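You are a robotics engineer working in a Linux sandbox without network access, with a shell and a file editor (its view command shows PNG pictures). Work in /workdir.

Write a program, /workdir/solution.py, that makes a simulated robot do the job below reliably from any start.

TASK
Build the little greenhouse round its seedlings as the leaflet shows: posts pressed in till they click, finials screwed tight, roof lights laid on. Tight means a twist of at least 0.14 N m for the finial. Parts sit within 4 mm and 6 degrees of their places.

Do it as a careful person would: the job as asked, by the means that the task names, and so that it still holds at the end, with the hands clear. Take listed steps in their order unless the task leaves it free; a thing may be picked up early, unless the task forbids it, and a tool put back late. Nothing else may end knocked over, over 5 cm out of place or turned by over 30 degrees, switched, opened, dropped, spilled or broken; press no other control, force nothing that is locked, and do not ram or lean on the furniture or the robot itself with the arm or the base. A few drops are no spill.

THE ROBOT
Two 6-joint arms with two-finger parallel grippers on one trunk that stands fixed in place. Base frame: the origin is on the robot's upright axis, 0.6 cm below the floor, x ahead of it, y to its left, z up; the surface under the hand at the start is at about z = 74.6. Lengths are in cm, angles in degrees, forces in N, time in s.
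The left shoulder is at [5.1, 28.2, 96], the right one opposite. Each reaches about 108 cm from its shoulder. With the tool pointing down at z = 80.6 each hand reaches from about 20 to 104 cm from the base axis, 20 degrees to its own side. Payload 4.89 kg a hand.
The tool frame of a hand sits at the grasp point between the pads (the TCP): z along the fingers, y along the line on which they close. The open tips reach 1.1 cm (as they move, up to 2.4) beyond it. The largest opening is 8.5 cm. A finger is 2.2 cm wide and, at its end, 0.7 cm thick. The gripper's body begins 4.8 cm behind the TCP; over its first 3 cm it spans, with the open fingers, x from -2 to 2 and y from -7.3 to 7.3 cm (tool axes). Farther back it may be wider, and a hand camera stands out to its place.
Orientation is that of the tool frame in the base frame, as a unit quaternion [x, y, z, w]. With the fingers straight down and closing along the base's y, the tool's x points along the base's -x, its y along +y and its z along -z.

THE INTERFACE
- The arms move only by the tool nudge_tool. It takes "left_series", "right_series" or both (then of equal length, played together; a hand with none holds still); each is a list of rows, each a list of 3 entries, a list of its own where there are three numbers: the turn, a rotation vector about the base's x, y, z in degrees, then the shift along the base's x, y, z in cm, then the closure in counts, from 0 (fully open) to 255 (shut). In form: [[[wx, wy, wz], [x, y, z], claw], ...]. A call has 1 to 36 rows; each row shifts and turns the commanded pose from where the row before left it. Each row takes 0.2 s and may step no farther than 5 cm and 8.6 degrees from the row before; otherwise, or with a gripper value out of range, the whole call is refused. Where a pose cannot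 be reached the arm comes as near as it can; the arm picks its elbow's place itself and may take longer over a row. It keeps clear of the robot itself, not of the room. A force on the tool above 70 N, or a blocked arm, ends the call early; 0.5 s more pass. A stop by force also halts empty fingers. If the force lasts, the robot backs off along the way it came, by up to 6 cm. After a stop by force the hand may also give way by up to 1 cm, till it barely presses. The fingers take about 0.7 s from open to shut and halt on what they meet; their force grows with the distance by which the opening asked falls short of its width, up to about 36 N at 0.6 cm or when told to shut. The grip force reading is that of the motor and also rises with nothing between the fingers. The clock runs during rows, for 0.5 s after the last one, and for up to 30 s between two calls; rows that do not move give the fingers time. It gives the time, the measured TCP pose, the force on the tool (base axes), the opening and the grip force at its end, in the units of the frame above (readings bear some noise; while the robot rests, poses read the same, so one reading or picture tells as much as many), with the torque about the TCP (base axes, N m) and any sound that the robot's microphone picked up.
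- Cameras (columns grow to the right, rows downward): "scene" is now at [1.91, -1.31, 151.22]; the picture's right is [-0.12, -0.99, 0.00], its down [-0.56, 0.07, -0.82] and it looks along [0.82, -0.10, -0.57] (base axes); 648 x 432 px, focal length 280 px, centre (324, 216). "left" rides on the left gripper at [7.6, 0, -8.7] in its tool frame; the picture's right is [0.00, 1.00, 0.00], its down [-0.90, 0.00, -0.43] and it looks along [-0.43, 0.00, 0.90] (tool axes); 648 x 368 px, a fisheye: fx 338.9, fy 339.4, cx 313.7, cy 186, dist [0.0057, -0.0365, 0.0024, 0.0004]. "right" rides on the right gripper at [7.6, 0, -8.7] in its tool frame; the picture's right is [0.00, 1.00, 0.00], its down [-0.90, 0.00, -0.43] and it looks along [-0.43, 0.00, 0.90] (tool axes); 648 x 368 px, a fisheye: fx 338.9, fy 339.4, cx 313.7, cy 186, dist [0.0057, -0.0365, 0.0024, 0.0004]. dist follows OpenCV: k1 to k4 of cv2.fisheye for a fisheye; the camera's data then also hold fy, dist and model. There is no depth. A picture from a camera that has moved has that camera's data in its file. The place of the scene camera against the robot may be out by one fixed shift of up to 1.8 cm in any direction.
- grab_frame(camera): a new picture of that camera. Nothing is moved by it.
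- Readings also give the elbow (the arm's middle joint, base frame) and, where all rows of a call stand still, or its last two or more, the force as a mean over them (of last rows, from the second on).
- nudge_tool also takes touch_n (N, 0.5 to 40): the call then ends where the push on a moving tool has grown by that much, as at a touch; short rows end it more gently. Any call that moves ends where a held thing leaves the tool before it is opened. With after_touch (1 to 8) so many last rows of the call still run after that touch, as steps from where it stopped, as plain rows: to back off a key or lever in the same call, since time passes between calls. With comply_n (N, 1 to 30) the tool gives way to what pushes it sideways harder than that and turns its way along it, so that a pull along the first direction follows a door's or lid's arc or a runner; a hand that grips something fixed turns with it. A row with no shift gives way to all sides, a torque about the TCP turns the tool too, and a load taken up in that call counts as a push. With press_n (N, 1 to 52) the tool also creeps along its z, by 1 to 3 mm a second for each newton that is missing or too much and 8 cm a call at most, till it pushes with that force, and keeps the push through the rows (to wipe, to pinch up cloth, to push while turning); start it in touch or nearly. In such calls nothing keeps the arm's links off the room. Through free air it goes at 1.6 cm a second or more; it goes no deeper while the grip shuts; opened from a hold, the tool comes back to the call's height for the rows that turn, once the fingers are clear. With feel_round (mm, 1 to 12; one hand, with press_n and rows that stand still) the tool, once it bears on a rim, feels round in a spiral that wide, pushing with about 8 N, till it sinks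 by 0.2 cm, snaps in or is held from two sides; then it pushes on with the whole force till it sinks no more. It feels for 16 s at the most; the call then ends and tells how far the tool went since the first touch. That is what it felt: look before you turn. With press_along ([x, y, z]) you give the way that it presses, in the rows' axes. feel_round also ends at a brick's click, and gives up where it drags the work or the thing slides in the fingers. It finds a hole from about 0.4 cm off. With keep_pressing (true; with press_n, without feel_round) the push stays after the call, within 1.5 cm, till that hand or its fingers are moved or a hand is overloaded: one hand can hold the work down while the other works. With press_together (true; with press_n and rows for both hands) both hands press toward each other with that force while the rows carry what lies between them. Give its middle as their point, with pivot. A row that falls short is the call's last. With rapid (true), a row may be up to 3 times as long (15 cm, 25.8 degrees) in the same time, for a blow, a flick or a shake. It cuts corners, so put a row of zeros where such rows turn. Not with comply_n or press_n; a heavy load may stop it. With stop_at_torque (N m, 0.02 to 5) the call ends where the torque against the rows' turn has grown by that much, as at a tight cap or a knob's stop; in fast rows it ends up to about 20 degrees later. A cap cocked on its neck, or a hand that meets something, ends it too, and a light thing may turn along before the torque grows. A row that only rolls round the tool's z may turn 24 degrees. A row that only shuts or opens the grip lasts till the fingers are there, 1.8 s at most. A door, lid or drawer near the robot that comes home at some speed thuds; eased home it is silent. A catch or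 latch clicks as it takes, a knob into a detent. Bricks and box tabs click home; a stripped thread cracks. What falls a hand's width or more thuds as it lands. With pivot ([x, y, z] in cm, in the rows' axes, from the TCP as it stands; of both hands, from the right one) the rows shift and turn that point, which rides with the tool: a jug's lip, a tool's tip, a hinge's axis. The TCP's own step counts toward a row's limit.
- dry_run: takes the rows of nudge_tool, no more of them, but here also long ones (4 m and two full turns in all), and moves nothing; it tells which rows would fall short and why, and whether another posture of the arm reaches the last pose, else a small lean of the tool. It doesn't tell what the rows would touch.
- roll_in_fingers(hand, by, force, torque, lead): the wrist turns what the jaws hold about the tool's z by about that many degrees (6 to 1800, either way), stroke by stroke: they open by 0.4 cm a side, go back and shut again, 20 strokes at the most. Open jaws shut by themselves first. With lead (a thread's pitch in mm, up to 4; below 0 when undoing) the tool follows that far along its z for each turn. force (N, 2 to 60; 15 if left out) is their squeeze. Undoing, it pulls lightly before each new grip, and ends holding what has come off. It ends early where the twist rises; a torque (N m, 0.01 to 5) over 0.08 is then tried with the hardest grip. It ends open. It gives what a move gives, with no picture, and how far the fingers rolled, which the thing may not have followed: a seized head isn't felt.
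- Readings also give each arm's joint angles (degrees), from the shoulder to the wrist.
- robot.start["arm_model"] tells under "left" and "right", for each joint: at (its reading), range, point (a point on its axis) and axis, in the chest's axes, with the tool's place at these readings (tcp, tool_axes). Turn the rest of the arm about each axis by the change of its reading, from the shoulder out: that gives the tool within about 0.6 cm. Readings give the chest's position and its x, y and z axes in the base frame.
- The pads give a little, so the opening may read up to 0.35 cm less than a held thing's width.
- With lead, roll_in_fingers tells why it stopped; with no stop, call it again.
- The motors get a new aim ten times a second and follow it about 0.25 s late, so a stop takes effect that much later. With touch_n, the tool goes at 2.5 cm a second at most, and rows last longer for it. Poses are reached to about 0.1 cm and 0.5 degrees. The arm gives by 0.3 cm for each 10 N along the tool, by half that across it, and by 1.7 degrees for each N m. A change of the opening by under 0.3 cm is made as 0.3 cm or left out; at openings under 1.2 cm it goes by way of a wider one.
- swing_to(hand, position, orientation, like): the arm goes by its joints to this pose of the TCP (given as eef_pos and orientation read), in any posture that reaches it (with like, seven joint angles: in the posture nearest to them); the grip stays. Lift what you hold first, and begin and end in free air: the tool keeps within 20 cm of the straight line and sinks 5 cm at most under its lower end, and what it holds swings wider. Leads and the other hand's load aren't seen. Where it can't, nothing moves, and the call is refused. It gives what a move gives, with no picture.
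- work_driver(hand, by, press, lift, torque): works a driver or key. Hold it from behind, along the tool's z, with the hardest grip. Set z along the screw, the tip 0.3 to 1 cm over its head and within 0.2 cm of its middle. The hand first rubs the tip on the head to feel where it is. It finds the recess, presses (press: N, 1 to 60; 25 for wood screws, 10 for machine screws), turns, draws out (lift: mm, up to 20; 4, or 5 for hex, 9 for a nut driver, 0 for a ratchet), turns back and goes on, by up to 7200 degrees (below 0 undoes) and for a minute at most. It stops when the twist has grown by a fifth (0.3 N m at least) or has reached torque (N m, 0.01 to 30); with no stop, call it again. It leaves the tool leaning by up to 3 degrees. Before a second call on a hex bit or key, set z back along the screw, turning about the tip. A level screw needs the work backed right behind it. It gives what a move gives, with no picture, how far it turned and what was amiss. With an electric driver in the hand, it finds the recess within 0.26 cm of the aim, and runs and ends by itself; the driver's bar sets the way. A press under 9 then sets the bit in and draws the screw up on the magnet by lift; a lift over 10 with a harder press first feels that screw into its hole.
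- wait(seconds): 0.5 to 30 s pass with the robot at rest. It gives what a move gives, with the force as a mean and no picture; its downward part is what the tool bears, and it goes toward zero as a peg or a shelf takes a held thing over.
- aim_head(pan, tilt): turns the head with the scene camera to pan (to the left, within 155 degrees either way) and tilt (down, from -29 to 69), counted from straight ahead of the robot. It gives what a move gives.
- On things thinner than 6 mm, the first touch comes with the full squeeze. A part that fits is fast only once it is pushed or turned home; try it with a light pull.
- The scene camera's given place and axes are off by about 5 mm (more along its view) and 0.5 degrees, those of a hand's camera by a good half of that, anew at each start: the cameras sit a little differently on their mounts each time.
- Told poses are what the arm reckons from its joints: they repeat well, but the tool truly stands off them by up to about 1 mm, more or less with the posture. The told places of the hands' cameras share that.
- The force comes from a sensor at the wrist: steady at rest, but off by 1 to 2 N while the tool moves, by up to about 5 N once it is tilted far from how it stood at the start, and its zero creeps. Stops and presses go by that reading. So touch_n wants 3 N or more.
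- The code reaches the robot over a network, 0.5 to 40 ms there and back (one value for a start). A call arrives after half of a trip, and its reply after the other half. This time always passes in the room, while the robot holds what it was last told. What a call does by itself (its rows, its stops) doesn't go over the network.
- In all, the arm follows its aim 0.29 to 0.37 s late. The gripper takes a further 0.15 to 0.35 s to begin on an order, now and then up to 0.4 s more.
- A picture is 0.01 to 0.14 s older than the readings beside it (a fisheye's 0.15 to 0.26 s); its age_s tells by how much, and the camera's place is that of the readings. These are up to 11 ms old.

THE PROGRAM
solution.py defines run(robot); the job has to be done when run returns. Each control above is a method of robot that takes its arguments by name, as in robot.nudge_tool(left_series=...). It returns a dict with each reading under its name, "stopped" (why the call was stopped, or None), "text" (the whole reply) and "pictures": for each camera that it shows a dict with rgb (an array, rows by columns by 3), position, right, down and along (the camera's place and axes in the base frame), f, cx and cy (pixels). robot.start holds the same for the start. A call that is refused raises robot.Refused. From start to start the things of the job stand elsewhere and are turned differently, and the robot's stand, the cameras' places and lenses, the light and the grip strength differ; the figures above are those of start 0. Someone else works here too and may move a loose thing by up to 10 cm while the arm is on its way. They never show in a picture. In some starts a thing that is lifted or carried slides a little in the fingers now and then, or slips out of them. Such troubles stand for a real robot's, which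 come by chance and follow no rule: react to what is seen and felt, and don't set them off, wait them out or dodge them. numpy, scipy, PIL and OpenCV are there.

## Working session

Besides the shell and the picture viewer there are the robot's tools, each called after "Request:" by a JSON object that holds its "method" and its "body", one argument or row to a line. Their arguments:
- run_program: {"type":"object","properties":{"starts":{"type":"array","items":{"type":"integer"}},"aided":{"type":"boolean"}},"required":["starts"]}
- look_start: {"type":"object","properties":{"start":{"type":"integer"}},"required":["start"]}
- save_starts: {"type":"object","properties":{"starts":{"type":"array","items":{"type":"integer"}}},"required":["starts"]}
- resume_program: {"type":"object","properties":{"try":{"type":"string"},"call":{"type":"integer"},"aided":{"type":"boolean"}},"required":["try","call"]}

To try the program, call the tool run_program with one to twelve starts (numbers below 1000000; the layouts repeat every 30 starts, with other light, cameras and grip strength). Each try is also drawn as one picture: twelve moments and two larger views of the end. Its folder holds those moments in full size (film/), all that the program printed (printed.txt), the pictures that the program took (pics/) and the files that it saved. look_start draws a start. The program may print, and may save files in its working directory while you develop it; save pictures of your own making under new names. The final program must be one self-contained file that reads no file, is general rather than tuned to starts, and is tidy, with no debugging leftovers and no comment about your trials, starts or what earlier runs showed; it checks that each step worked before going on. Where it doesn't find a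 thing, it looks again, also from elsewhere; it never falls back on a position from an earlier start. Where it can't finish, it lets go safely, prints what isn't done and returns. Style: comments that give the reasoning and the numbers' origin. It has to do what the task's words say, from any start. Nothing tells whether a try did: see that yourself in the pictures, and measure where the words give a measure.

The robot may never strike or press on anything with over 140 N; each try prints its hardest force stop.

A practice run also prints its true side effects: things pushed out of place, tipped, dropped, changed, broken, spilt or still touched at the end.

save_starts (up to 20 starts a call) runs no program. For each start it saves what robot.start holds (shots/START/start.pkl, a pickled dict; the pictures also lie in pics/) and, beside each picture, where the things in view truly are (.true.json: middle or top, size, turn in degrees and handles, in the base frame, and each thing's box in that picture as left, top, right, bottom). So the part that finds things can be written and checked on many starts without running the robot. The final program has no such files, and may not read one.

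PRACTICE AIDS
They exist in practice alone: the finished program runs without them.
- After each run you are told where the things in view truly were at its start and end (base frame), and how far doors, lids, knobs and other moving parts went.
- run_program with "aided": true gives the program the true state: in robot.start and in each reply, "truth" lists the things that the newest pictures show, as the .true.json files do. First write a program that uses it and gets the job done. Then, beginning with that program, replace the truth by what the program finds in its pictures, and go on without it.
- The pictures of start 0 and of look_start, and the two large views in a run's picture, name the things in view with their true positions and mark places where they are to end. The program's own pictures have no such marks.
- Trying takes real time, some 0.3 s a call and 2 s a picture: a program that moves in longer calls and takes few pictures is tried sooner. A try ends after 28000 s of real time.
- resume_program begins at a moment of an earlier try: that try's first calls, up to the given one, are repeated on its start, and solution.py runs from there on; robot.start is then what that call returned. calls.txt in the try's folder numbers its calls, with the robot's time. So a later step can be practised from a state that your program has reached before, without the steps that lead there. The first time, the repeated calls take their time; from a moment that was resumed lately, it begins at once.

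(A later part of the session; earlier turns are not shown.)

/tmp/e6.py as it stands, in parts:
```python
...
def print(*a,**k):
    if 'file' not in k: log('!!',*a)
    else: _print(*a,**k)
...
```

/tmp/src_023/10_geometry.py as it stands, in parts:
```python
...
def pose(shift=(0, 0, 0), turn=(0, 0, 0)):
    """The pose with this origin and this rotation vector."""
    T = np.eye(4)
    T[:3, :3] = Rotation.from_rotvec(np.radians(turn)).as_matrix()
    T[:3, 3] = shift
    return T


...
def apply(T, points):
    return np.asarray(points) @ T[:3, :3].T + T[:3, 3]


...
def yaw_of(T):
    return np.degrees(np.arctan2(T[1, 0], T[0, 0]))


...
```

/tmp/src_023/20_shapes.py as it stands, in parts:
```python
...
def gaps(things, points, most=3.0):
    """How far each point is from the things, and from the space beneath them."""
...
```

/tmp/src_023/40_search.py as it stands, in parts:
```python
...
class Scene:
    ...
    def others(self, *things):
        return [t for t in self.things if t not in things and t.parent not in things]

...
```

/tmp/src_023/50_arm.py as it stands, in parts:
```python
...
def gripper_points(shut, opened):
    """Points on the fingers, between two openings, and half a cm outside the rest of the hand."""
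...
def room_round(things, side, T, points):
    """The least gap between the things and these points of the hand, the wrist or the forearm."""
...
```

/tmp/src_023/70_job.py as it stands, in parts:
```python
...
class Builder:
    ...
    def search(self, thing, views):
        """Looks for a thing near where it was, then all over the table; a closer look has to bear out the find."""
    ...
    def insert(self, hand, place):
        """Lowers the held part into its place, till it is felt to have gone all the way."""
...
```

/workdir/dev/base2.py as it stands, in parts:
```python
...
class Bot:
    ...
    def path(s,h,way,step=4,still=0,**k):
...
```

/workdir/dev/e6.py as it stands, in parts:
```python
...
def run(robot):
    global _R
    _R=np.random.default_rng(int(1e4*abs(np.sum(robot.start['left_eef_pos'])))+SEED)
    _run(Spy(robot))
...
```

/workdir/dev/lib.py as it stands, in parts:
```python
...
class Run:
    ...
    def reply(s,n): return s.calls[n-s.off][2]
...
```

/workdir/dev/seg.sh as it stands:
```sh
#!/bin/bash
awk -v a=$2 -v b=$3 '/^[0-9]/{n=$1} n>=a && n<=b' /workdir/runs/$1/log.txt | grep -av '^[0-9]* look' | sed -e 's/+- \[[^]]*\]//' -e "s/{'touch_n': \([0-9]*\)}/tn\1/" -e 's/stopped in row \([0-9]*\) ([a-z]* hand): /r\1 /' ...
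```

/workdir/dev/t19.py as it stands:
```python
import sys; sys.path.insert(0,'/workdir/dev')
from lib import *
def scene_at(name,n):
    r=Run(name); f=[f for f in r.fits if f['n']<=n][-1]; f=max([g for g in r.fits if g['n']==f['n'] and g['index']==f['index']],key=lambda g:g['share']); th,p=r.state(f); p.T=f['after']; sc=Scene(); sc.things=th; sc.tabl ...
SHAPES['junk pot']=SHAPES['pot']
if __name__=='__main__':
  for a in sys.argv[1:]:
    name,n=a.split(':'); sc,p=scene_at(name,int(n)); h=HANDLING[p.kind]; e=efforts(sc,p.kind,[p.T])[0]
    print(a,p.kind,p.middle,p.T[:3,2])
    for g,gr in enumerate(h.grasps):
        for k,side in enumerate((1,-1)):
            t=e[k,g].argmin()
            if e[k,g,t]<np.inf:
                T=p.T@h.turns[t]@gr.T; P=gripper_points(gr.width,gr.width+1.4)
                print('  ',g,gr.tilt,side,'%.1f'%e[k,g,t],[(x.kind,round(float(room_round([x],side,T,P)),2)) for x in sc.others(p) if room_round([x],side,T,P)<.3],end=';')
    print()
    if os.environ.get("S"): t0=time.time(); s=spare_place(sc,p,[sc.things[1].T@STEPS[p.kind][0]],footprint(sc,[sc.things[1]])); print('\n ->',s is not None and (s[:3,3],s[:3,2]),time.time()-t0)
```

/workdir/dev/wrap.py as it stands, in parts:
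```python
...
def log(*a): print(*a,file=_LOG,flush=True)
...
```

```bash
cd /workdir && dev/seg.sh 023_start154 484 533 170 | grep -v "^ fit.*\(plinth\|pane\|roof\)" | head -150
```

```text
484 l 19 [-0.02 -0.11 -0.01] 156 p [82.33 7.21 94.14] F [-0.8 -0.5 0.7] w 3.29
485 l 1 [-0.05 0.07 0.05] 156 p [82.32 7.32 94.25] F [-0.6 -0.1 0.2] w 3.29
486 roll_ l 0 {'by': 800 'force': 20 'torque': 0.2 'lead': 1} p [82.26 7.32 94.06] F [-0.2 -0.5 0.6] w 3.29 fingers rolled: 523.0 strokes: 5 stopped: the twist at the wri
>> let_go plinth[76.04 -0.22 73.17]
487 l 4 [0. 0. 4.5] 156 p [82.27 7.32 98.58] F [0.2 -0.5 0.3] w 3.29
## checkpoint 487 w
>> install finial [9.8 0. 18.1]|0
>> grasp finial[68.36 10.86 73.18] left tilt 0 cost 3.8
488 l 36 [-13.91 3.54 -8.82] 147 p [68.32 10.81 89.92] F [-0.6 0.2 0.3] w 3.6
489 l 3 [0. 0. -6.] 147 p [68.39 10.83 83.86] F [-0.5 0.0 0.7] w 3.6
 fit 490 finial [0.08 0.08 0. 0. 0. 0.01] 0.87/0.85 of 54
491 l 3 [0.05 0.12 -3.6 ] 147 p [68.39 10.93 80.25] F [0.1 -0.4 0.8] w 3.6
 fit 492 finial [0.01 0.02 0. 0. 0. 0.01] 0.74/0.72 of 59
 fit 492 finial [0.02 0.02 0. 0. 0. -0.29] 0.74/0.72 of 59
493 l 2 [0.06 0.03 0.01] 147 p [68.39 10.93 80.26] F [-0.2 -0.1 0.9] w 3.6
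494 l 12 [0.06 0.03 -4.5 ] 147 tn4 p [68.5 10.91 76.23] F [-0.2 -0.5 2.1] w 3.6 r12 TOUCH
495 l 1 [0. 0. 0.] 255 p [68.42 10.92 76.28] F [0.2 -0.7 0.7] w 2.11
496 l 5 [0. 0. 4.5] 255 p [68.45 10.94 80.7] F [-0.9 -0.6 0.2] w 0.0 r5 the held thing left the tool; the commanded pose is now the measured one
!! the finial has slipped out; trying again
497 wait r 0 {'seconds': 0.5} p [37.98 -31.93 105.97] F [0.6 -0.9 0.4] w 8.52
>> let_go 
498 l 1 [0. 0. 0.] 225 p [68.44 10.94 80.69] F [-0.6 -0.4 0.1] w 1.0
499 l 4 [0. 0. 4.5] 225 p [68.44 10.94 85.18] F [-0.4 -0.2 0.6] w 1.0
>> find_again finial[68.45 10.96 73.18]
500 l 21 [-2.85 0.02 22.08] 0 p [65.53 10.94 107.35] F [0.0 0.0 0.0] w 8.52
502 l 8 [-8.74 12.02 -0.09] 0 p [56.81 22.93 107.26] F [-0.3 -0.5 0.4] w 8.52
504 l 12 [15.38 -23.97 -0. ] 0 p [72.15 -1.01 107.24] F [-0.4 -0.1 0.0] w 8.52
 fit 501 finial [0. 0. 0. 0. 0. 0.] 0.00/0.04 of 167
 fit 501 finial [2.02 -1.57 0. 0. 0. 0.1 ] 0.90/0.89 of 172
 fit 501 finial [0. -0.01 0. 0. 0. 0.01] 0.90/0.88 of 172
seek finial 0.88601804 0.902868088287128
506 l 9 [-0.13 10.4 -15.79] 0 p [72.06 9.38 91.5] F [0.1 -0.8 0.6] w 8.52
508 l 7 [-5.17 12.01 -2.05] 0 p [66.91 21.34 89.39] F [-0.3 -0.5 0.4] w 8.52
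510 l 12 [8.95 -23.95 5.06] 0 p [75.88 -2.58 94.51] F [-0.7 -0.3 0.5] w 8.52
 fit 507 finial [-0.02 0.06 0. 0. 0. -0.06] 0.84/0.84 of 164
seek finial 0.86551785 0.8391362143634855
ends 3.1171997953334025 155
 fit 507 finial [-0.02 -0.04 0. 0. 0. -6.91] 0.69/0.62 of 211
 fit 507 finial [-0.02 -0.03 0. 0. 0. -8.67] 0.67/0.57 of 211
>> install finial [9.8 0. 18.1]|0
>> set_aside finial[69.86 9.77 74.79] [76.07 -0.2 73.17]|-130 
>> grasp finial[69.86 9.77 74.79] left tilt 20 cost 4.9
512 l 10 [-5.7 12.15 -9.38] 147 p [70.2 9.62 85.06] F [-0.6 0.1 0.7] w 3.64
 fit 513 finial [-0.18 0.19 0. 0.05 0.07 -0.02] 0.69/0.69 of 75
 fit 513 finial [-0.15 0.15 0. 0.93 1.14 0.28] 0.64/0.60 of 71
514 l 2 [-0.19 0.13 -3.43] 147 p [69.98 9.72 81.67] F [-1.2 0.1 0.5] w 3.64
 fit 515 finial [0.05 -0.04 0. 0.12 0.11 0.09] 0.62/0.62 of 79
 fit 515 finial [0.2 -0.1 0. 0.2 1.31 -1.11] 0.66/0.66 of 65
516 l 2 [0.08 -0.01 -0.04] 147 p [70.09 9.75 81.67] F [-1.0 0.2 1.0] w 3.64
517 l 12 [-0.03 -0.04 -4.54] 147 tn4 p [70.05 9.74 77.07] F [-0.7 -0.2 0.5] w 3.64
518 l 1 [0. 0. 0.] 255 p [70.1 9.76 77.44] F [-1.0 1.0 8.2] w 0.0
>> let_go 
519 l 1 [0. 0. 0.] 225 p [70.1 9.77 77.45] F [-0.3 -0.3 0.3] w 1.0
520 l 4 [0. 0. 4.5] 225 p [70.07 9.79 81.56] F [-0.5 -0.6 -0.4] w 1.0
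!! the fingers have missed the finial; trying again
>> find_again finial[69.74 9.92 74.79]
521 l 17 [-2.2 -0.49 25.7 ] 0 p [67.92 9.27 107.2] F [-0.1 -0.2 0.3] w 8.47
523 l 8 [-8.85 12.03 0.06] 0 p [59.01 21.3 107.3] F [0.2 -1.2 0.3] w 8.47
525 l 11 [12.5 -24. -0.42] 0 p [71.53 -2.67 106.85] F [-0.2 -0.5 0.1] w 8.47
 fit 522 finial [0.03 -0.05 -0.03 -0.16 0.02 -0.14] 0.16/0.15 of 224
 fit 522 finial [1.11 -0.58 0.03 1.5 3.68 -0.86] 0.61/0.63 of 219
 fit 522 finial [0.11 -0.13 0. 0. 0. -0. ] 0.79/0.77 of 174
seek finial 0.8883968 0.7941324678397631
527 l 8 [1.51 11.67 -15.4 ] 0 p [73.0 8.95 91.48] F [-0.4 0.0 0.6] w 8.47
529 l 7 [-5.09 12.05 -2.03] 0 p [67.95 21.0 89.45] F [0.0 -0.8 0.5] w 8.47
531 l 12 [8.93 -24. 5. ] 0 p [76.9 -3.04 94.49] F [-0.6 -0.4 0.8] w 8.47
 fit 528 finial [0.04 0.06 0. 0. 0. -0.08] 0.71/0.65 of 151
seek finial 0.81068176 0.7147284009395524
ends 2.7809205697470967 85
 fit 528 finial [-0.09 -0.01 0. 0. 0. -1.54] 0.71/0.61 of 198
 fit 528 finial [-0.09 -0.01 0. 0. 0. -1.89] 0.70/0.59 of 197
>> install finial [9.8 0. 18.1]|0
>> set_aside finial[71.52 9.72 74.79] [76.08 -0.23 73.17]|-130 
!! the finial cannot be brought within reach; trying again
>> find_again finial[71.52 9.72 74.79]
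533 l 9 [-8.37 11.6 12.77] 0 p [68.51 8.57 107.21] F [-0.3 -0.4 0.7] w 8.47
```

```bash
cd /workdir && dev/seg.sh 023_start167 268 296 170 | grep -v "^ fit.*\(plinth\|pane\|roof\)" | head -100; cat dev/vm.py
```

```text
268 r 14 [0. 0. -3.5] 255 tn22 p [77.29 -8.0 86.17] F [0.0 -0.9 0.7] w 1.79 heard: snap r7 TOUCH
>> let_go plinth[80.62 -19.24 74.43]
269 r 1 [0. 0. 0.] 171 p [77.35 -7.88 86.16] F [0.5 -0.4 1.1] w 2.81
270 r 4 [0. 0. 4.5] 171 p [77.32 -7.9 90.64] F [0.8 0.1 0.2] w 2.81
## checkpoint 270 w
>> install post [9.8 6.3 2.4]|0
>> grasp post[78.49 14.12 76.13] left tilt 0 cost 1.1
271 r 17 [-39.32 -24.1 15.36] 171 p [37.96 -32.0 105.92] F [-0.3 -0.6 0.2] w 2.81
272 l 17 [40.34 -17.85 -12.32] 159 p [78.37 13.96 93.59] F [0.0 0.4 0.7] w 3.35
 fit 273 post [0.13 -0.08 0. -0.01 0.26 -0.17] 0.79/0.74 of 75
274 l 3 [0.19 0.02 -3.51] 159 p [78.51 14.04 90.07] F [-0.2 0.3 1.5] w 3.35
 fit 275 post [0.03 -0.01 0. -0. 0.1 -0.1 ] 0.75/0.64 of 73
 fit 275 post [0.02 -0.01 0. -0.02 0.18 -0.51] 0.76/0.58 of 73
276 l 2 [0.1 -0.07 0.01] 159 p [78.61 13.92 90.08] F [-0.1 0.5 1.0] w 3.35
277 l 12 [0. 0.08 -4.5 ] 159 tn4 p [78.69 13.99 85.54] F [-0.3 0.4 0.8] w 3.35
278 l 1 [0. 0. 0.] 255 p [78.69 13.99 85.55] F [-0.1 -0.2 1.2] w 1.79
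279 l 5 [0.03 0. 4.5 ] 255 p [78.66 14.02 90.01] F [0.3 0.0 0.6] w 1.79
>> insert [9.8 6.3 2.4]|0
280 l 13 [-9.5 -31.66 0.45] 255 p [74.79 1.25 93.01] F [-0.1 0.5 0.5] w 0.0 r6 the held thing left the tool; the commanded pose is now the measured one
!! the post has slipped out; trying again
281 wait r 0 {'seconds': 0.5} p [37.99 -31.98 105.93] F [-0.3 -0.4 0.3] w 2.81
>> let_go 
282 l 1 [0. 0. 0.] 225 p [74.79 1.29 93.05] F [-0.5 0.2 0.6] w 0.99
283 l 4 [0. 0. 4.5] 225 p [74.8 1.3 97.49] F [0.2 0.2 0.4] w 0.99
>> find_again post[74.71 1.31 74.43]
284 l 7 [-2.95 0.01 11.02] 0 p [71.83 1.29 108.57] F [-0.1 0.8 0.2] w 8.53
286 l 8 [-8.78 12.02 -0.06] 0 p [63.03 13.31 108.46] F [0.3 -0.1 0.7] w 8.53
288 l 11 [9.55 -24. -0.96] 0 p [72.55 -10.73 107.54] F [-0.8 1.6 0.7] w 8.53
 fit 285 beam [-0.03 0.01 0. 0. 0. -0.28] 0.81/0.71 of 263
 fit 285 post [-0. 0. 0. 0. 0. -0.] 0.00/0.02 of 225
 fit 285 post [-0.53 0.47 0. 0. 0. -0.52] 0.01/0.00 of 207
 fit 285 post [0.08 -0.15 0. 0. 0. -0.46] 0.12/0.11 of 255
seek post 0.53823537 0.12363097619982631
 fit 285 post [-0.11 -0.81 0. 0. 0. -0.04] 0.09/0.02 of 260
seek post 0.50335354 0.08527112697730885
 fit 285 post [0.27 0.14 0. 0. 0. 0.04] 0.04/0.05 of 78
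seek post 0.49014506 0.04272191673141126
 fit 285 post [0.19 0.08 0. 0. 0. -0.06] 0.05/0.04 of 239
seek post 0.4422661 0.052642750907951605
 fit 285 post [-0.45 0. 0. 0. 0. -0. ] 0.15/0.10 of 46
seek post 0.42727 0.15490338251489227
 fit 285 post [-0.27 -0.24 0.03 0.67 -5.69 0.46] 0.92/0.88 of 197
fallen post 1.2207722226132434 0.9190563762569471 [72.43 3.03 75.75] [-0.16 -0.99 -0.03]
 fit 285 post [-0.24 -0.23 0.1 1.61 -5.87 -1.64] 0.90/0.86 of 197
fallen post 1.2023556755543696 0.8965565055673933 [72.43 3.03 75.75] [-0.15 -0.99 -0.04]
 fit 285 post [0.05 -0.02 -0.04 1.05 -10.01 0.17] 0.76/0.64 of 252
fallen post 1.1860621738317056 0.7554352587027434 [72.5 3.24 75.46] [-0.15 -0.99 -0.07]
 fit 285 post [-0.08 0.02 -0.46 8.03 -8.28 1.56] 0.88/0.83 of 190
fallen post 1.163907583701721 0.8845221036192874 [72.39 3.05 75.93] [-0.16 -0.99 -0.02]
 fit 285 post [0.19 -0.07 -0. -0.5 -6.7 0.33] 0.90/0.83 of 185
fallen post 1.1507040351194047 0.8988862623867295 [72.36 2.67 75.83] [0.16 0.99 0.04]
 fit 285 post [0.13 0.04 -0.3 -2.2 -13.49 -1.41] 0.79/0.60 of 315
fallen post 1.1493574367980446 0.786579192999802 [72.43 3.26 75.7 ] [-0.14 -0.98 -0.1 ]
 fit 285 post [-0.09 -0.13 -0.53 6.94 -8.91 1.73] 0.86/0.79 of 190
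fallen post 1.1492489984304421 0.8601498798737351 [72.4 3.05 75.86] [-0.17 -0.99 0.01]
 fit 285 post [-0.02 -0.66 -0.26 0.33 -13.3 0.9 ] 0.79/0.67 of 205
fallen post 1.1426624475091713 0.788989062055834 [72.27 2.33 75.81] [0.18 0.98 -0.08]
 fit 285 post [-0.03 -0.49 -0.03 -3.52 -14.23 1.3 ] 0.79/0.66 of 205
fallen post 1.1404305782834456 0.7915827541799032 [72.34 2.75 75.79] [-0.18 -0.98 0.1 ]
 fit 285 post [-0. -0.14 0.01 -0.38 -1.16 1.03] 0.93/0.90 of 182
fallen post 1.1361841608951997 0.932201346526236 [72.37 2.64 75.69] [0.16 0.99 0.02]
 fit 285 post [-0.03 0.02 -0.62 -3.62 -4.46 -3.67] 0.86/0.80 of 202
fallen post 1.1358604478193868 0.8624772046491821 [72.39 3.02 75.95] [-0.15 -0.99 -0.05]
 fit 285 post [0.08 -0.24 -0.05 1.11 -6.01 1.74] 0.87/0.82 of 187
fallen post 1.1285627642890559 0.8731208294787551 [72.33 2.61 75.96] [0.16 0.99 0.03]
290 l 9 [0.36 13.76 -12.55] 0 p [72.88 3.07 95.01] F [0.2 0.3 0.6] w 8.53
292 l 7 [-5.98 11.96 -0.02] 0 p [66.88 15.01 95.01] F [0.7 0.0 0.5] w 8.53
294 l 11 [8.75 -23.98 -0.05] 0 p [75.59 -9.01 94.9] F [-0.1 0.7 0.5] w 8.53
 fit 291 post [0. -0.07 -0.04 0.76 2.18 -1.11] 0.66/0.53 of 205
fallen post 1.2010113881830031 0.6613728542237414 [72.38 2.71 75.36] [0.16 0.99 0.02]
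 fit 291 post [-0.2 -0.13 -0.1 -3.29 -12.03 0.64] 0.75/0.58 of 231
fallen post 1.1761210590491422 0.7460154296887412 [72.38 3.16 75.57] [-0.17 -0.99 0.01]
 fit 291 post [-0.28 -0.18 -0.08 -2.47 -15.92 -0.37] 0.88/0.79 of 196
fallen post 1.1665936476785623 0.8781821965858413 [72.4 3.15 75.59] [-0.17 -0.99 0. ]
 fit 291 post [-0.01 -0.06 0.08 0.36 -0.67 0.02] 0.69/0.52 of 243
fallen post 1.1617764911459842 0.6875347010457633 [72.38 3.18 75.53] [-0.16 -0.99 -0.01]
 fit 291 post [0.18 -0. -0.15 -1. -15.54 -2.21] 0.77/0.63 of 238
fallen post 1.1606028754436981 0.772991395562319 [72.34 2.71 75.49] [0.15 0.99 0.03]
 fit 291 post [-0.32 -0.37 -0.06 -2.5 -12.52 0.14] 0.77/0.63 of 228
fallen post 1.1474163902176606 0.7687122283304406 [72.39 3.16 75.57] [-0.17 -0.99 0.01]
 fit 291 post [0.32 0.16 -0.32 -2.01 -18.01 -2.17] 0.77/0.61 of 236
fallen post 1.1451630856357349 0.7661891450900921 [72.34 2.7 75.5 ] [0.15 0.99 0.03]
 fit 291 post [0.12 -0.17 -0.33 -1.01 -1.99 -0.85] 0.65/0.53 of 247
fallen post 1.1450801885446795 0.6491201928628728 [72.33 2.76 75.52] [0.14 0.99 0.07]
 fit 291 post [0.18 -0.17 -0.39 -3.1 -14.69 -2.15] 0.76/0.60 of 236
fallen post 1.1394304773184405 0.7627230000986226 [72.34 2.71 75.5 ] [0.15 0.99 0.03]
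 fit 291 post [-0.2 -0.23 -0.29 -4.82 -10.85 -1.5 ] 0.77/0.58 of 229
fallen post 1.1354476305830052 0.7675770460342645 [72.38 3.16 75.57] [-0.17 -0.99 -0. ]
 fit 291 post [-0.44 0.06 0.06 -0.94 -5.52 -1.63] 0.65/0.63 of 201
fallen post 1.1288582475032485 0.6489525859215693 [72.23 3.16 75.83] [-0.16 -0.99 -0. ]
 fit 291 post [-0.25 -0.55 0.3 4.29 17.4 -1.32] 0.49/0.45 of 228
fallen post 1.1194449423262756 0.491928422143547 [72.38 3.03 76.17] [-0.17 -0.99 0.01]
>> install post [9.8 6.3 2.4]|0
>> set_aside post[73.19 7.89 75.33] [80.62 -19.24 74.43]|140 
!! the post cannot be brought within reach; trying again
>> find_again post[73.19 7.89 75.33]
296 l 9 [-6.05 12.16 13.61] 0 p [69.58 3.2 108.58] F [0.0 0.0 0.4] w 8.53
# vm.py run:n run:n ... overlays from several runs
import sys; sys.path.insert(0,'/workdir/dev')
from lib import *
ims=[]; R={}
for a in sys.argv[1:]:
    name,n,*z=a.split(':'); n=int(n); r=R[name]=R.get(name) or Run(name)
    while r.calls[n-r.off][0]!='grab_frame': n+=1
    v=r.view(n); os_=[]; fs=[f for f in r.fits if n in f['ns']]
    if z and z[0]!='z': fs=[f for f in fs if f['state'][f['index']][0].startswith(z[0])]
    if fs:
        th,_=r.state(fs[-1])
        for i in {f['index'] for f in fs}: th[i].T=max([f for f in fs if f['index']==i],key=lambda f:f['share'])['after']
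        for i in {f['index'] for f in fs}: os_+=[Outline(v,t,th,4) for t in family(th[i],th) if t is th[i] or t.kind!='pot']
    ims.append(overlay(v,os_,1.0,(400,300) if z and z[0]!='-' else None))
save(ims,min(3 if z and z[0]!='-' else 2,len(ims)))
```

```bash
cd /workdir && python dev/vm.py 023_start154:507:z 023_start154:509:z 023_start154:511:z 023_start154:513:z 023_start154:515:z 023_start154:530:z && cp view/m.png view/a.png && python dev/vm.py 023_start154:515 023_start154:530 023_start167:285:post 023_start167:291 && python dev/t19.py 023_start167:295
```

```text
023_start167:295 post [72.396  3.154 75.589] [-0.166 -0.986  0.005]
   4 -40 1 4.7 [('table', 0.19), ('post rack', -0.64), ('post', 0.14)];   4 -40 -1 4.0 [('table', 0.19), ('post rack', -0.64), ('post', 0.14)];   5 -50 -1 5.7 [('table', 0.19), ('plinth', -0.04), ('post rack', -0.64), ('post', 0.19)];   6 0 1 1.4 [('table', 0.19), ('post rack', -0.64)];   6 0 -1 1.5 [('table', 0.19), ('post rack', -0.64)];   7 20 1 2.6 [('table', 0.19), ('post rack', -0.66)];   7 20 -1 2.7 [('table', 0.19), ('post rack', -0.66)];   8 40 1 5.0 [('table', 0.19), ('post rack', -0.63)];   9 0 1 1.5 [('table', 0.19), ('post rack', -0.64)];   9 0 -1 1.3 [('table', 0.19), ('post rack', -0.64)];   10 20 1 2.6 [('table', 0.2), ('post rack', -0.66)];   10 20 -1 2.5 [('table', 0.2), ('post rack', -0.66)];   11 40 1 6.4 [('table', 0.19), ('plinth', -0.59), ('post rack', -0.63), ('post', -0.08), ('pot', -0.71)];   11 40 -1 4.9 [('table', 0.19), ('plinth', -0.59), ('post rack', -0.63), ('post', -0.08), ('pot', -0.71)];   12 0 1 1.4 [('table', 0.18), ('post rack', -0.68)];   12 0 -1 1.5 [('table', 0.18), ('post rack', -0.68)];   13 20 1 2.6 [('table', 0.18), ('post rack', -0.69)];   13 20 -1 3.1 [('table', 0.18), ('post rack', -0.69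)];   14 40 1 5.0 [('table', 0.18), ('post rack', -0.64)];   15 0 1 1.5 [('table', 0.18), ('post rack', -0.68)];   15 0 -1 1.3 [('table', 0.18), ('post rack', -0.68)];   16 20 1 2.6 [('table', 0.18), ('post rack', -0.69)];   16 20 -1 2.5 [('table', 0.18), ('post rack', -0.69)];   17 40 1 5.7 [('table', 0.18), ('plinth', -0.59), ('post rack', -0.64), ('post', 0.08), ('pot', -0.03)];   17 40 -1 4.9 [('table', 0.18), ('plinth', -0.59), ('post rack', -0.64), ('post', 0.08), ('pot', -0.03)];   18 0 1 1.4 [('table', 0.17), ('post rack', -0.71)];   18 0 -1 1.5 [('table', 0.17), ('post rack', -0.71)];   19 20 1 2.6 [('table', 0.17), ('post rack', -0.73)];   19 20 -1 4.0 [('table', 0.17), ('post rack', -0.73)];   20 40 1 5.0 [('table', 0.17), ('post rack', -0.67)];   21 0 1 1.5 [('table', 0.17), ('post rack', -0.71)];   21 0 -1 1.3 [('table', 0.17), ('post rack', -0.71)];   22 20 1 2.6 [('table', 0.17), ('post rack', -0.72)];   22 20 -1 2.5 [('table', 0.17), ('post rack', -0.72)];   23 40 1 5.2 [('table', 0.17), ('plinth', -0.14), ('post rack', -0.66), ('post', 0.25)];   23 40 -1 4.8 [('table', 0.17), ('plinth', -0.14), ('post rack', -0.66), ('post', 0.25)];   24 0 1 1.4 [('table', 0.15), ('post rack', -0.74)];   24 0 -1 1.6 [('table', 0.15), ('post rack', -0.74)];   25 20 1 2.6 [('table', 0.16), ('post rack', -0.75)];   26 40 1 5.0 [('table', 0.16), ('post rack', -0.7)];   27 0 1 1.5 [('table', 0.15), ('post rack', -0.74)];   27 0 -1 1.3 [('table', 0.15), ('post rack', -0.74)];   28 20 1 2.6 [('table', 0.16), ('post rack', -0.75)];   28 20 -1 2.5 [('table', 0.16), ('post rack', -0.75)];   29 40 1 5.0 [('table', 0.16), ('post rack', -0.69)];   29 40 -1 4.8 [('table', 0.16), ('post rack', -0.69)];   30 0 1 1.4 [('table', 0.14), ('post rack', -0.77)];   30 0 -1 1.6 [('table', 0.14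), ('post rack', -0.77)];   31 20 1 2.6 [('table', 0.15), ('post rack', -0.76)];   32 40 1 5.0 [('table', 0.15), ('post rack', -0.74), ('gable', -0.45)];   33 0 1 1.5 [('table', 0.14), ('post rack', -0.77)];   33 0 -1 1.3 [('table', 0.14), ('post rack', -0.77)];   34 20 1 2.6 [('table', 0.15), ('post rack', -0.76)];   34 20 -1 2.5 [('table', 0.15), ('post rack', -0.76)];   35 40 1 5.0 [('table', 0.15), ('post rack', -0.72)];   35 40 -1 4.8 [('table', 0.15), ('post rack', -0.72)];   36 0 1 1.4 [('post rack', -0.08)];   36 0 -1 1.5 [('post rack', -0.08)];   37 20 1 2.6 [('post rack', -0.13)];   37 20 -1 2.8 [('post rack', -0.13)];   38 40 1 5.0 [('post rack', -0.24)];   39 0 1 1.5 [('post rack', -0.08)];   39 0 -1 1.3 [('post rack', -0.08)];   40 20 1 2.6 [('post rack', -0.16)];   40 20 -1 2.5 [('post rack', -0.16)];   41 40 1 6.5 [('plinth', 0.25), ('post rack', -0.24), ('post', -0.15), ('pot', -0.46)];   41 40 -1 4.9 [('plinth', 0.25), ('post rack', -0.24), ('post', -0.15), ('pot', -0.46)];   42 0 1 1.4 [('post rack', -0.11)];   42 0 -1 1.5 [('post rack', -0.11)];   43 20 1 2.6 [('post rack', -0.16)];   43 20 -1 3.2 [('post rack', -0.16)];   44 40 1 5.0 [('post rack', -0.25)];   45 0 1 1.5 [('post rack', -0.11)];   45 0 -1 1.3 [('post rack', -0.11)];   46 20 1 2.6 [('post rack', -0.18)];   46 20 -1 2.5 [('post rack', -0.18)];   47 40 1 5.8 [('plinth', 0.25), ('post rack', -0.25), ('post', 0.2), ('pot', 0.22)];   47 40 -1 4.9 [('plinth', 0.25), ('post rack', -0.25), ('post', 0.2), ('pot', 0.22)];   48 0 1 1.4 [('post rack', -0.14)];   48 0 -1 1.5 [('post rack', -0.14)];   49 20 1 2.6 [('post rack', -0.18)];   49 20 -1 4.1 [('post rack', -0.18)];   50 40 1 5.0 [('post rack', -0.26)];   51 0 1 1.5 [('post rack', -0.14)];   51 0 -1 1.3 [('post rack', -0.14)];   52 20 1 2.6 [('post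 rack', -0.19)];   52 20 -1 2.5 [('post rack', -0.19)];   53 40 1 5.3 [('plinth', 0.24), ('post rack', -0.26), ('post', 0.13)];   53 40 -1 4.8 [('plinth', 0.24), ('post rack', -0.26), ('post', 0.13)];   54 0 1 1.4 [('post rack', -0.17)];   54 0 -1 1.6 [('post rack', -0.17)];   55 20 1 2.6 [('post rack', -0.19)];   56 40 1 5.0 [('post rack', -0.27)];   57 0 1 1.5 [('post rack', -0.17)];   57 0 -1 1.3 [('post rack', -0.17)];   58 20 1 2.6 [('post rack', -0.2)];   58 20 -1 2.5 [('post rack', -0.2)];   59 40 1 5.0 [('post rack', -0.27)];   59 40 -1 4.8 [('post rack', -0.27)];   60 0 1 1.4 [('post rack', -0.2)];   60 0 -1 1.6 [('post rack', -0.2)];   61 20 1 2.6 [('post rack', -0.22)];   62 40 1 5.0 [('post rack', -0.28), ('gable', -0.17)];   63 0 1 1.5 [('post rack', -0.2)];   63 0 -1 1.3 [('post rack', -0.2)];   64 20 1 2.6 [('post rack', -0.23)];   64 20 -1 2.5 [('post rack', -0.23)];   65 40 1 5.0 [('post rack', -0.28)];   65 40 -1 4.8 [('post rack', -0.28)];
```

View /workdir/view/a.png

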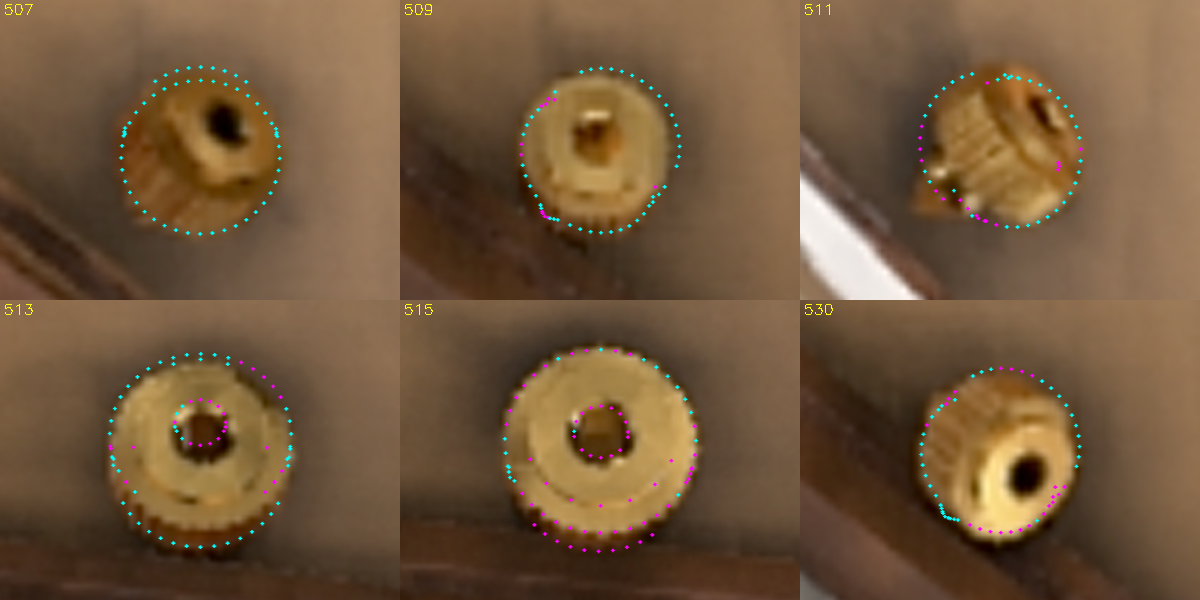

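View /workdir/view/m.png

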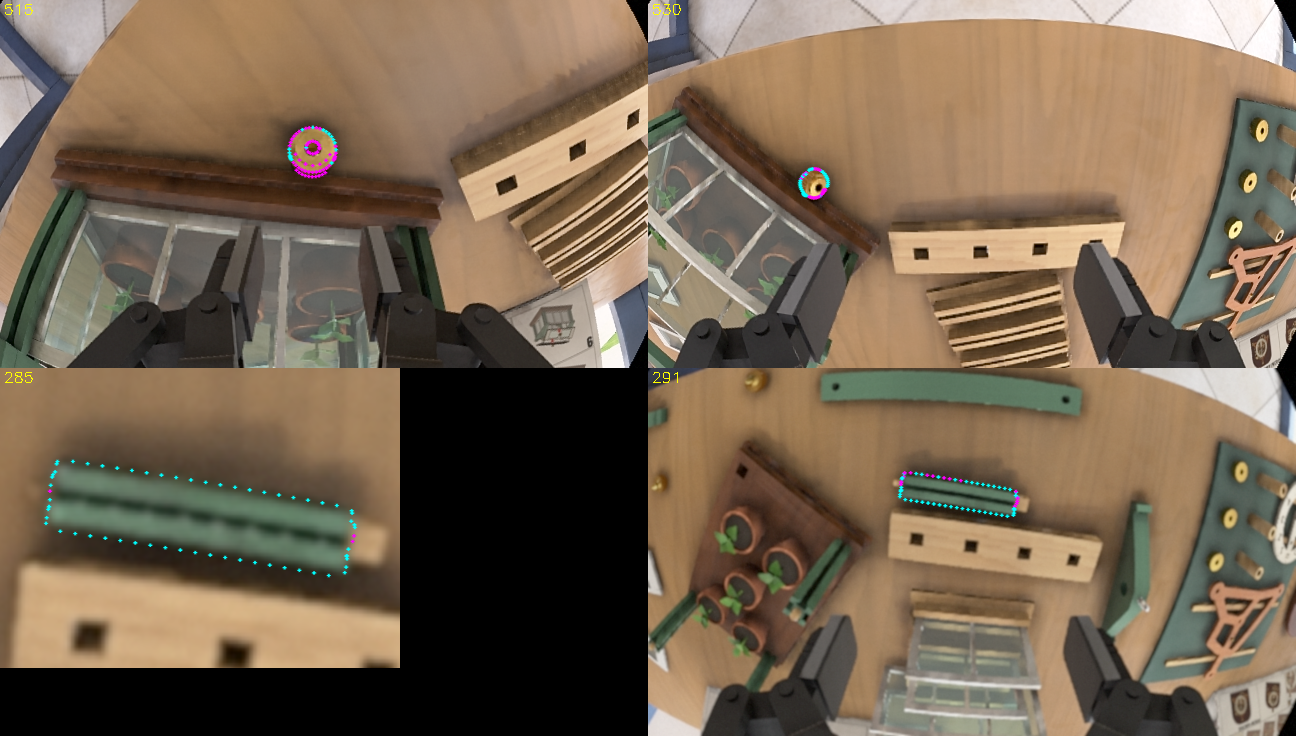

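```bash
cd /workdir && cat > dev/t33.py <<'E'
# all real slip-outs of full runs
import glob,re,sys,numpy as np
tot=0; lifts=0
for d in sorted(glob.glob('/workdir/runs/0*')):
    try: L=open(d+'/log.txt').read().split('\n')
    except: continue
    if int(d.split('/')[-1][:3])<int(sys.argv[1]): continue
    tot+=1; lifts+=sum(l.startswith('>> grasp') for l in L)
    for i,l in enumerate(L):
        if l.startswith('!!') and 'has slipped out' in l:
            j=max(k for k in range(i) if L[k].startswith('>> grasp'))
            calls=[x for x in L[j:i] if x[:1].isdigit() and ' nudge ' in x]
            k=max(n for n,x in enumerate(calls) if re.search(r' 1 \[.*\] 255 ',x) and n<9)
            f=lambda x:(float(re.search(r' t ([\d.]+)',x)[1]),np.array(eval(re.search(r' p (\[.*?\])',x)[1])))
            (t0,p0),(t1,p1)=f(calls[k]),f(calls[-1])
            nxt=[x[3:40] for x in L[i+1:] if x.startswith('!!')][:1]
            row=re.search(r'row (\d+)',calls[-1])
            print(d[-12:],calls[-1].split()[0],l[7:l.index(' has')],'call',len(calls)-1-k,'row',row and row[1],'/',calls[-1].split()[3],'dt %.1f'%(t1-t0),(p1-p0).round(1),nxt)
print(tot,lifts)
E
python dev/t33.py 13; for r in runs/023_* runs/020_*; do awk -v r=$r '/^>> grasp/{g=$3; c=0} /nudge/{c++; if (g!="" && c<7 && /TOUCH/) print r, g, $0} /^>> (insert|put_down|let_go)/{g=""}' $r/log.txt; done | cut -c1-220
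```

```text
/014_start16 567 roof light call 1 row 4 / 4 dt 1.3 [-0.  -0.   4.5] ['the plinth is not where it was; givin']
/016_start13 372 short pane call 2 row 6 / 16 dt 3.4 [-4.6 -2.7 16.5] ['the short pane is not where it was; t']
/016_start19 391 short pane call 1 row 4 / 4 dt 1.4 [ 0.  -0.   4.5] ['the plinth is not where it was; tryin']
020_start120 332 long pane call 2 row 5 / 25 dt 3.5 [-3.6 -1.5 16.5] ['the beam has slipped out; trying agai']
020_start120 369 beam call 1 row 5 / 5 dt 1.4 [0.  0.  4.5] ['the long pane cannot be brought to it']
020_start120 478 beam call 1 row 5 / 5 dt 1.3 [-0.  -0.   4.6] ['the long pane cannot be brought to it']
020_start126 482 finial call 1 row 5 / 5 dt 1.5 [ 0.  -0.   4.5] ['the finial has fallen off; trying aga']
021_start121 288 finial call 1 row 4 / 5 dt 1.2 [ 0.  -0.   3.6] ['FOUND finial [64.54 29.75  0.75] tilt']
023_start154 496 finial call 1 row 5 / 5 dt 1.5 [0.  0.  4.4] ['the fingers have missed the finial; t']
023_start156 267 long pane call 1 row 5 / 5 dt 1.5 [ 0.  -0.1  4.6] ['The greenhouse is built.']
023_start167 45 gable call 1 row 5 / 5 dt 1.8 [ 0.  -0.   4.5] ['the post has slipped out; trying agai']
023_start167 280 post call 2 row 6 / 13 dt 3.3 [ -3.9 -12.7   7.5] ['the post cannot be brought within rea']
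023_start168 363 short pane call 1 row 5 / 5 dt 1.4 [-0.2 -0.2  4.5] ['the gable has slipped out; trying aga']
023_start168 407 gable call 1 row 5 / 5 dt 1.7 [-0.  -0.   4.5] ['The greenhouse is built.']
84 1458
runs/023_start154 finial[68.36 494 nudge l 12 [ 0.06  0.03 -4.5 ] 147 {'touch_n': 4} t 963.8 p [68.5, 10.91, 76.23] F [-0.2, -0.5, 2.1] T [-0.01, -0.09, -0.03] w 3.6 stopped in row 12 (left hand): TOUCH
runs/023_start162 finial[62.3 498 nudge l 12 [-0.09  0.07 -4.48] 147 {'touch_n': 4} t 959.4 p [62.33, -2.93, 77.54] F [0.4, 0.0, 1.1] T [-0.01, 0.0, 0.0] w 3.57 stopped in row 12 (left hand): TOUCH
runs/020_start121 beam[66.87 442 nudge l 12 [ 0.06 -0.01 -4.47] 141 {'touch_n': 4} t 700.9 p [66.74, 3.38, 80.21] F [-2.0, 0.0, 1.1] T [0.03, -0.22, 0.03] w 3.79 stopped in row 5 (left hand): TOUCH
```

```bash
cd /workdir && grep -E "^(49[1-6]) " runs/023_start154/log.txt | cut -c1-200; grep -E "^(49[3-9]|50[0-9]|51[0-9]|520) nudge|^>> grasp finial" runs/023_start162/log.txt | cut -c1-200; python dev/vm.py 023_start154:492 023_start162:496;  cat > /tmp/a.py <<'E'
import sys; sys.path.insert(0,'/workdir/dev')
from lib import *
from t19 import scene_at
for name,n in (('023_start154',494),('023_start162',498),('020_start121',442)):
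    sc,p=scene_at(name,n); r=Run(name); l=r.reply(n); T=pose(l['left_eef_pos'],Rotation.from_quat(l['left_orientation']).as_rotvec(degrees=True))
    P=gripper_points(2.2,3.6)
    print(name,sc.level,yaw_of(T),[(x.kind,round(float(room_round([x],1,T,P)),2),P[gaps([x],apply(T,P)).argmin()]) for x in sc.others(p) if room_round([x],1,T,P)<1.5])
E
python /tmp/a.py
```

```text
491 nudge l 3 [ 0.05  0.12 -3.6 ] 147  t 959.5 p [68.39, 10.93, 80.25] F [0.1, -0.4, 0.8] T [0.07, -0.02, 0.01] w 3.6
492 look left
493 nudge l 2 [0.06 0.03 0.01] 147  t 960.6 p [68.39, 10.93, 80.26] F [-0.2, -0.1, 0.9] T [0.04, -0.06, 0.0] w 3.6
494 nudge l 12 [ 0.06  0.03 -4.5 ] 147 {'touch_n': 4} t 963.8 p [68.5, 10.91, 76.23] F [-0.2, -0.5, 2.1] T [-0.01, -0.09, -0.03] w 3.6 stopped in row 12 (left hand): TOUCH
495 nudge l 1 [0. 0. 0.] 255  t 965.3 p [68.42, 10.92, 76.28] F [0.2, -0.7, 0.7] T [0.1, -0.03, 0.01] w 2.11
496 nudge l 5 [0.  0.  4.5] 255  t 966.8 p [68.45, 10.94, 80.7] F [-0.9, -0.6, 0.2] T [0.09, -0.13, -0.02] w 0.0 stopped in row 5 (left hand): the held thing left the tool; the commanded pose is now t
>> grasp finial[ 64.85 -39.24  74.21] right tilt 0 cost 1.6
>> grasp finial[62.3  -2.96 74.21] left tilt 0 cost 4.6
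493 nudge l 29 [ 24.31 -34.9  -21.23] 147  t 954.2 p [62.43, -2.91, 84.77] F [0.4, -0.1, 0.2] T [0.0, 0.07, 0.0] w 3.57
495 nudge l 2 [-0.05 -0.   -3.48] 147  t 955.3 p [62.36, -2.88, 81.37] F [0.5, 0.1, 0.1] T [-0.04, 0.09, -0.01] w 3.57
497 nudge l 2 [-0.02 -0.08 -0.08] 147  t 956.4 p [62.43, -3.03, 81.27] F [0.1, 0.1, 0.0] T [-0.04, 0.03, 0.02] w 3.57
498 nudge l 12 [-0.09  0.07 -4.48] 147 {'touch_n': 4} t 959.4 p [62.33, -2.93, 77.54] F [0.4, 0.0, 1.1] T [-0.01, 0.0, 0.0] w 3.57 stopped in row 12 (left hand): TOUCH
499 nudge l 3 [0. 0. 4.] 147  t 960.7 p [62.27, -2.91, 81.52] F [0.0, 0.1, -0.1] T [-0.04, -0.01, 0.02] w 3.57
500 nudge l 31 [-2.79 -0.05 26.76] 0  t 968.3 p [59.42, -2.92, 108.39] F [0.2, -0.3, -0.1] T [0.0, 0.04, 0.0] w 8.47
502 nudge l 8 [-8.74 11.96 -0.11] 0  t 970.6 p [50.63, 9.05, 108.27] F [0.5, -0.3, -0.3] T [0.02, 0.09, 0.01] w 8.47
504 nudge l 11 [ 12.49 -24.01  -0.36] 0  t 973.5 p [63.07, -14.93, 107.82] F [0.3, 0.1, -0.2] T [-0.04, 0.05, 0.0] w 8.47
506 nudge l 9 [  0.86  11.96 -16.34] 0  t 976.7 p [63.95, -3.04, 91.54] F [0.4, 0.0, 0.2] T [-0.01, 0.06, -0.01] w 8.47
508 nudge l 7 [-5.15 12.07 -1.06] 0  t 978.8 p [58.82, 9.05, 90.49] F [0.3, 0.4, -0.3] T [-0.06, 0.06, 0.01] w 8.47
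510 nudge l 11 [  8.96 -24.02   1.99] 0  t 981.7 p [67.8, -14.91, 92.47] F [0.0, 0.1, -0.6] T [-0.02, 0.02, 0.0] w 8.47
>> grasp finial[62.4  -2.92 74.21] left tilt 10 cost 2.9
512 nudge l 8 [-5.53 12.02 -7.53] 147  t 985.8 p [62.26, -2.9, 84.96] F [1.0, 0.5, 0.2] T [-0.1, 0.16, -0.03] w 3.65
514 nudge l 3 [ 0.05 -0.04 -3.52] 147  t 987.1 p [62.33, -2.91, 81.41] F [0.7, -0.2, 0.4] T [0.0, 0.13, 0.01] w 3.65
516 nudge l 2 [-0.07  0.05  0.03] 147  t 988.3 p [62.22, -2.89, 81.42] F [0.2, 0.0, 0.3] T [-0.01, 0.08, -0.01] w 3.65
517 nudge l 12 [ 0.04  0.03 -4.48] 147 {'touch_n': 4} t 991.3 p [62.21, -2.87, 77.0] F [0.4, 0.4, 0.1] T [-0.08, 0.09, 0.0] w 3.65
518 nudge l 1 [0. 0. 0.] 255  t 992.8 p [62.22, -2.87, 77.0] F [0.6, 0.3, 0.1] T [-0.04, 0.12, 0.0] w 2.2
519 nudge l 5 [0.  0.  4.5] 255  t 994.4 p [62.22, -2.87, 81.57] F [0.5, 0.2, -0.8] T [-0.03, 0.07, -0.01] w 2.2
520 nudge l 6 [ 0.05  7.05 -1.58] 255  t 996.3 p [62.29, 4.18, 79.94] F [0.8, 0.1, -0.3] T [-0.03, 0.13, -0.01] w 2.2
>> grasp finial[62.42  4.11 74.2 ] left tilt 0 cost 2.7
023_start154 73.17679671294252 -44.77244501803638 [('table', 0.61, array([-1.1  , -2.6  ,  2.427])), ('beam', 1.28, array([10.3, -2.8, -7.4])), ('long pane', 0.26, array([ 6. , -2.8, -7.4]))]
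023_start162 74.2046607921853 -0.22964461784279727 [('table', 0.89, array([-1.1  ,  2.6  ,  2.427])), ('beam', 1.39, array([10.3,  2.8, -7.4])), ('long pane', 0.31, array([ 6. ,  2.8, -7.4])), ('gable', 1.13, array([ 2.2,  7.2, -6.5]))]
020_start121 74.05135857484424 91.7823042215186 [('long pane', 0.21, array([ 2.2,  5.9, -4. ])), ('gable', 0.83, array([10.3,  2.8, -7.4]))]
```

View /workdir/view/m.png

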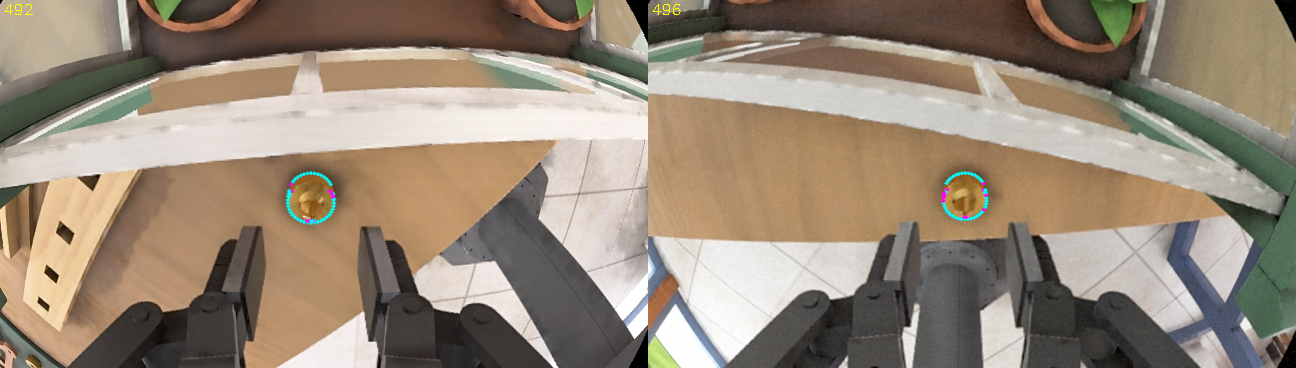

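```bash
cd /workdir && for s in 134 136; do grep -E "^(!!|ends|>> (grasp|put_down) (finial| ))" runs/022_start$s/log.txt -n | awk '/DROPPED/{f=1} f' | cut -c1-130 | head -24; echo; done; grep -n "look\|^ends" runs/022_start134/log.txt | grep -B1 ends | tr '\n' ' '; echo;  grep -n "look\|^ends" runs/022_start136/log.txt | grep -B1 ends | tr '\n' ' '
```

```text
406:!! DROPPED finial from [63.02 20.2  81.42]
408:!! slipped out; trying again
433:ends 4.073649238448363 215
434:!! FOUND finial [64.59 20.8   1.4 ] tilt 0
436:>> grasp finial[64.59 20.8  74.71] right tilt 0 cost 3.1
474:>> grasp finial[70.41 29.69 74.71] left tilt 0 cost 2.3
490:!! DROPPED finial from [72.62 29.67 81.35]
492:!! slipped out; trying again
518:ends 3.317971122692625 0
521:!! FOUND finial [71.36 29.81  0.85] tilt 123
524:>> grasp finial[72.53 29.76 76.32] left tilt 20 cost 6.5
537:>> put_down  [65.85 30.65 76.32]|-178
546:>> grasp finial[65.85 30.65 76.32] right tilt -50 cost 12.6
552:!! the finial is not where it was; trying again
573:ends 4.102602975446068 85
574:!! FOUND finial [64.59 31.24  1.4 ] tilt 0
576:>> grasp finial[64.59 31.24 74.71] left tilt 0 cost 3.3
598:!! the finial has slid in the fingers; trying again
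600:>> put_down  [64.73 31.3  74.71]|-180 
609:>> grasp finial[64.73 31.3  74.71] left tilt 0 cost 3.6
631:!! the finial has slid in the fingers; trying again
633:>> put_down  [64.32 31.74 74.71]|-180 
642:>> grasp finial[64.32 31.74 74.71] left tilt 0 cost 4.6
647:!! the finial has moved; trying again

370:!! DROPPED finial from [59.98 26.79 80.18]
372:!! slipped out; trying again
395:ends 3.3356864980115706 345
398:!! FOUND finial [58.91 26.77  0.85] tilt 123
401:>> grasp finial[60.06 26.54 75.13] right tilt -50 cost 12.6
407:!! the finial is not where it was; trying again
427:ends 3.596509542475208 355
430:!! FOUND finial [58.86 26.71  0.85] tilt 123
433:>> grasp finial[60.01 26.48 75.13] right tilt -50 cost 12.9
449:!! the arm meets something on its way to the finial; trying again
469:ends 3.301691815264457 0
472:!! FOUND finial [58.86 26.64  0.85] tilt 123
475:>> grasp finial[60.03 26.6  75.13] right tilt -50 cost 13.9
490:!! the arm meets something on its way to the finial; trying again
509:ends 3.4019619864648467 345
512:!! FOUND finial [58.85 26.7   0.85] tilt 123
515:>> grasp finial[60.02 26.55 75.13] right tilt -50 cost 14.9
529:!! the arm meets something on its way to the finial; trying again
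549:ends 3.402495319101228 330
552:!! FOUND finial [58.87 26.7   0.85] tilt 123
555:>> grasp finial[60.01 26.45 75.13] right tilt -50 cost 15.9
570:!! the arm meets something on its way to the finial; giving up
571:!! SKIPPED finial 1
574:>> grasp finial[69.1  -6.28 73.53] left tilt 0 cost 2.8

430:226 look right 433:ends 4.073649238448363 215 -- 515:278 look left 518:ends 3.317971122692625 0 -- 570:307 look right 573:ends 4.102602975446068 85 
392:204 look left 395:ends 3.3356864980115706 345 -- 424:219 look right 427:ends 3.596509542475208 355 -- 466:242 look right 469:ends 3.301691815264457 0 -- 506:265 look right 509:ends 3.4019619864648467 345 -- 546:288 look right 549:ends 3.402495319101228 330 -- 645:332 look left 648:ends 4.039335945992929 145 -- 689:357 look left 692:ends 4.199230402230348 80 
```

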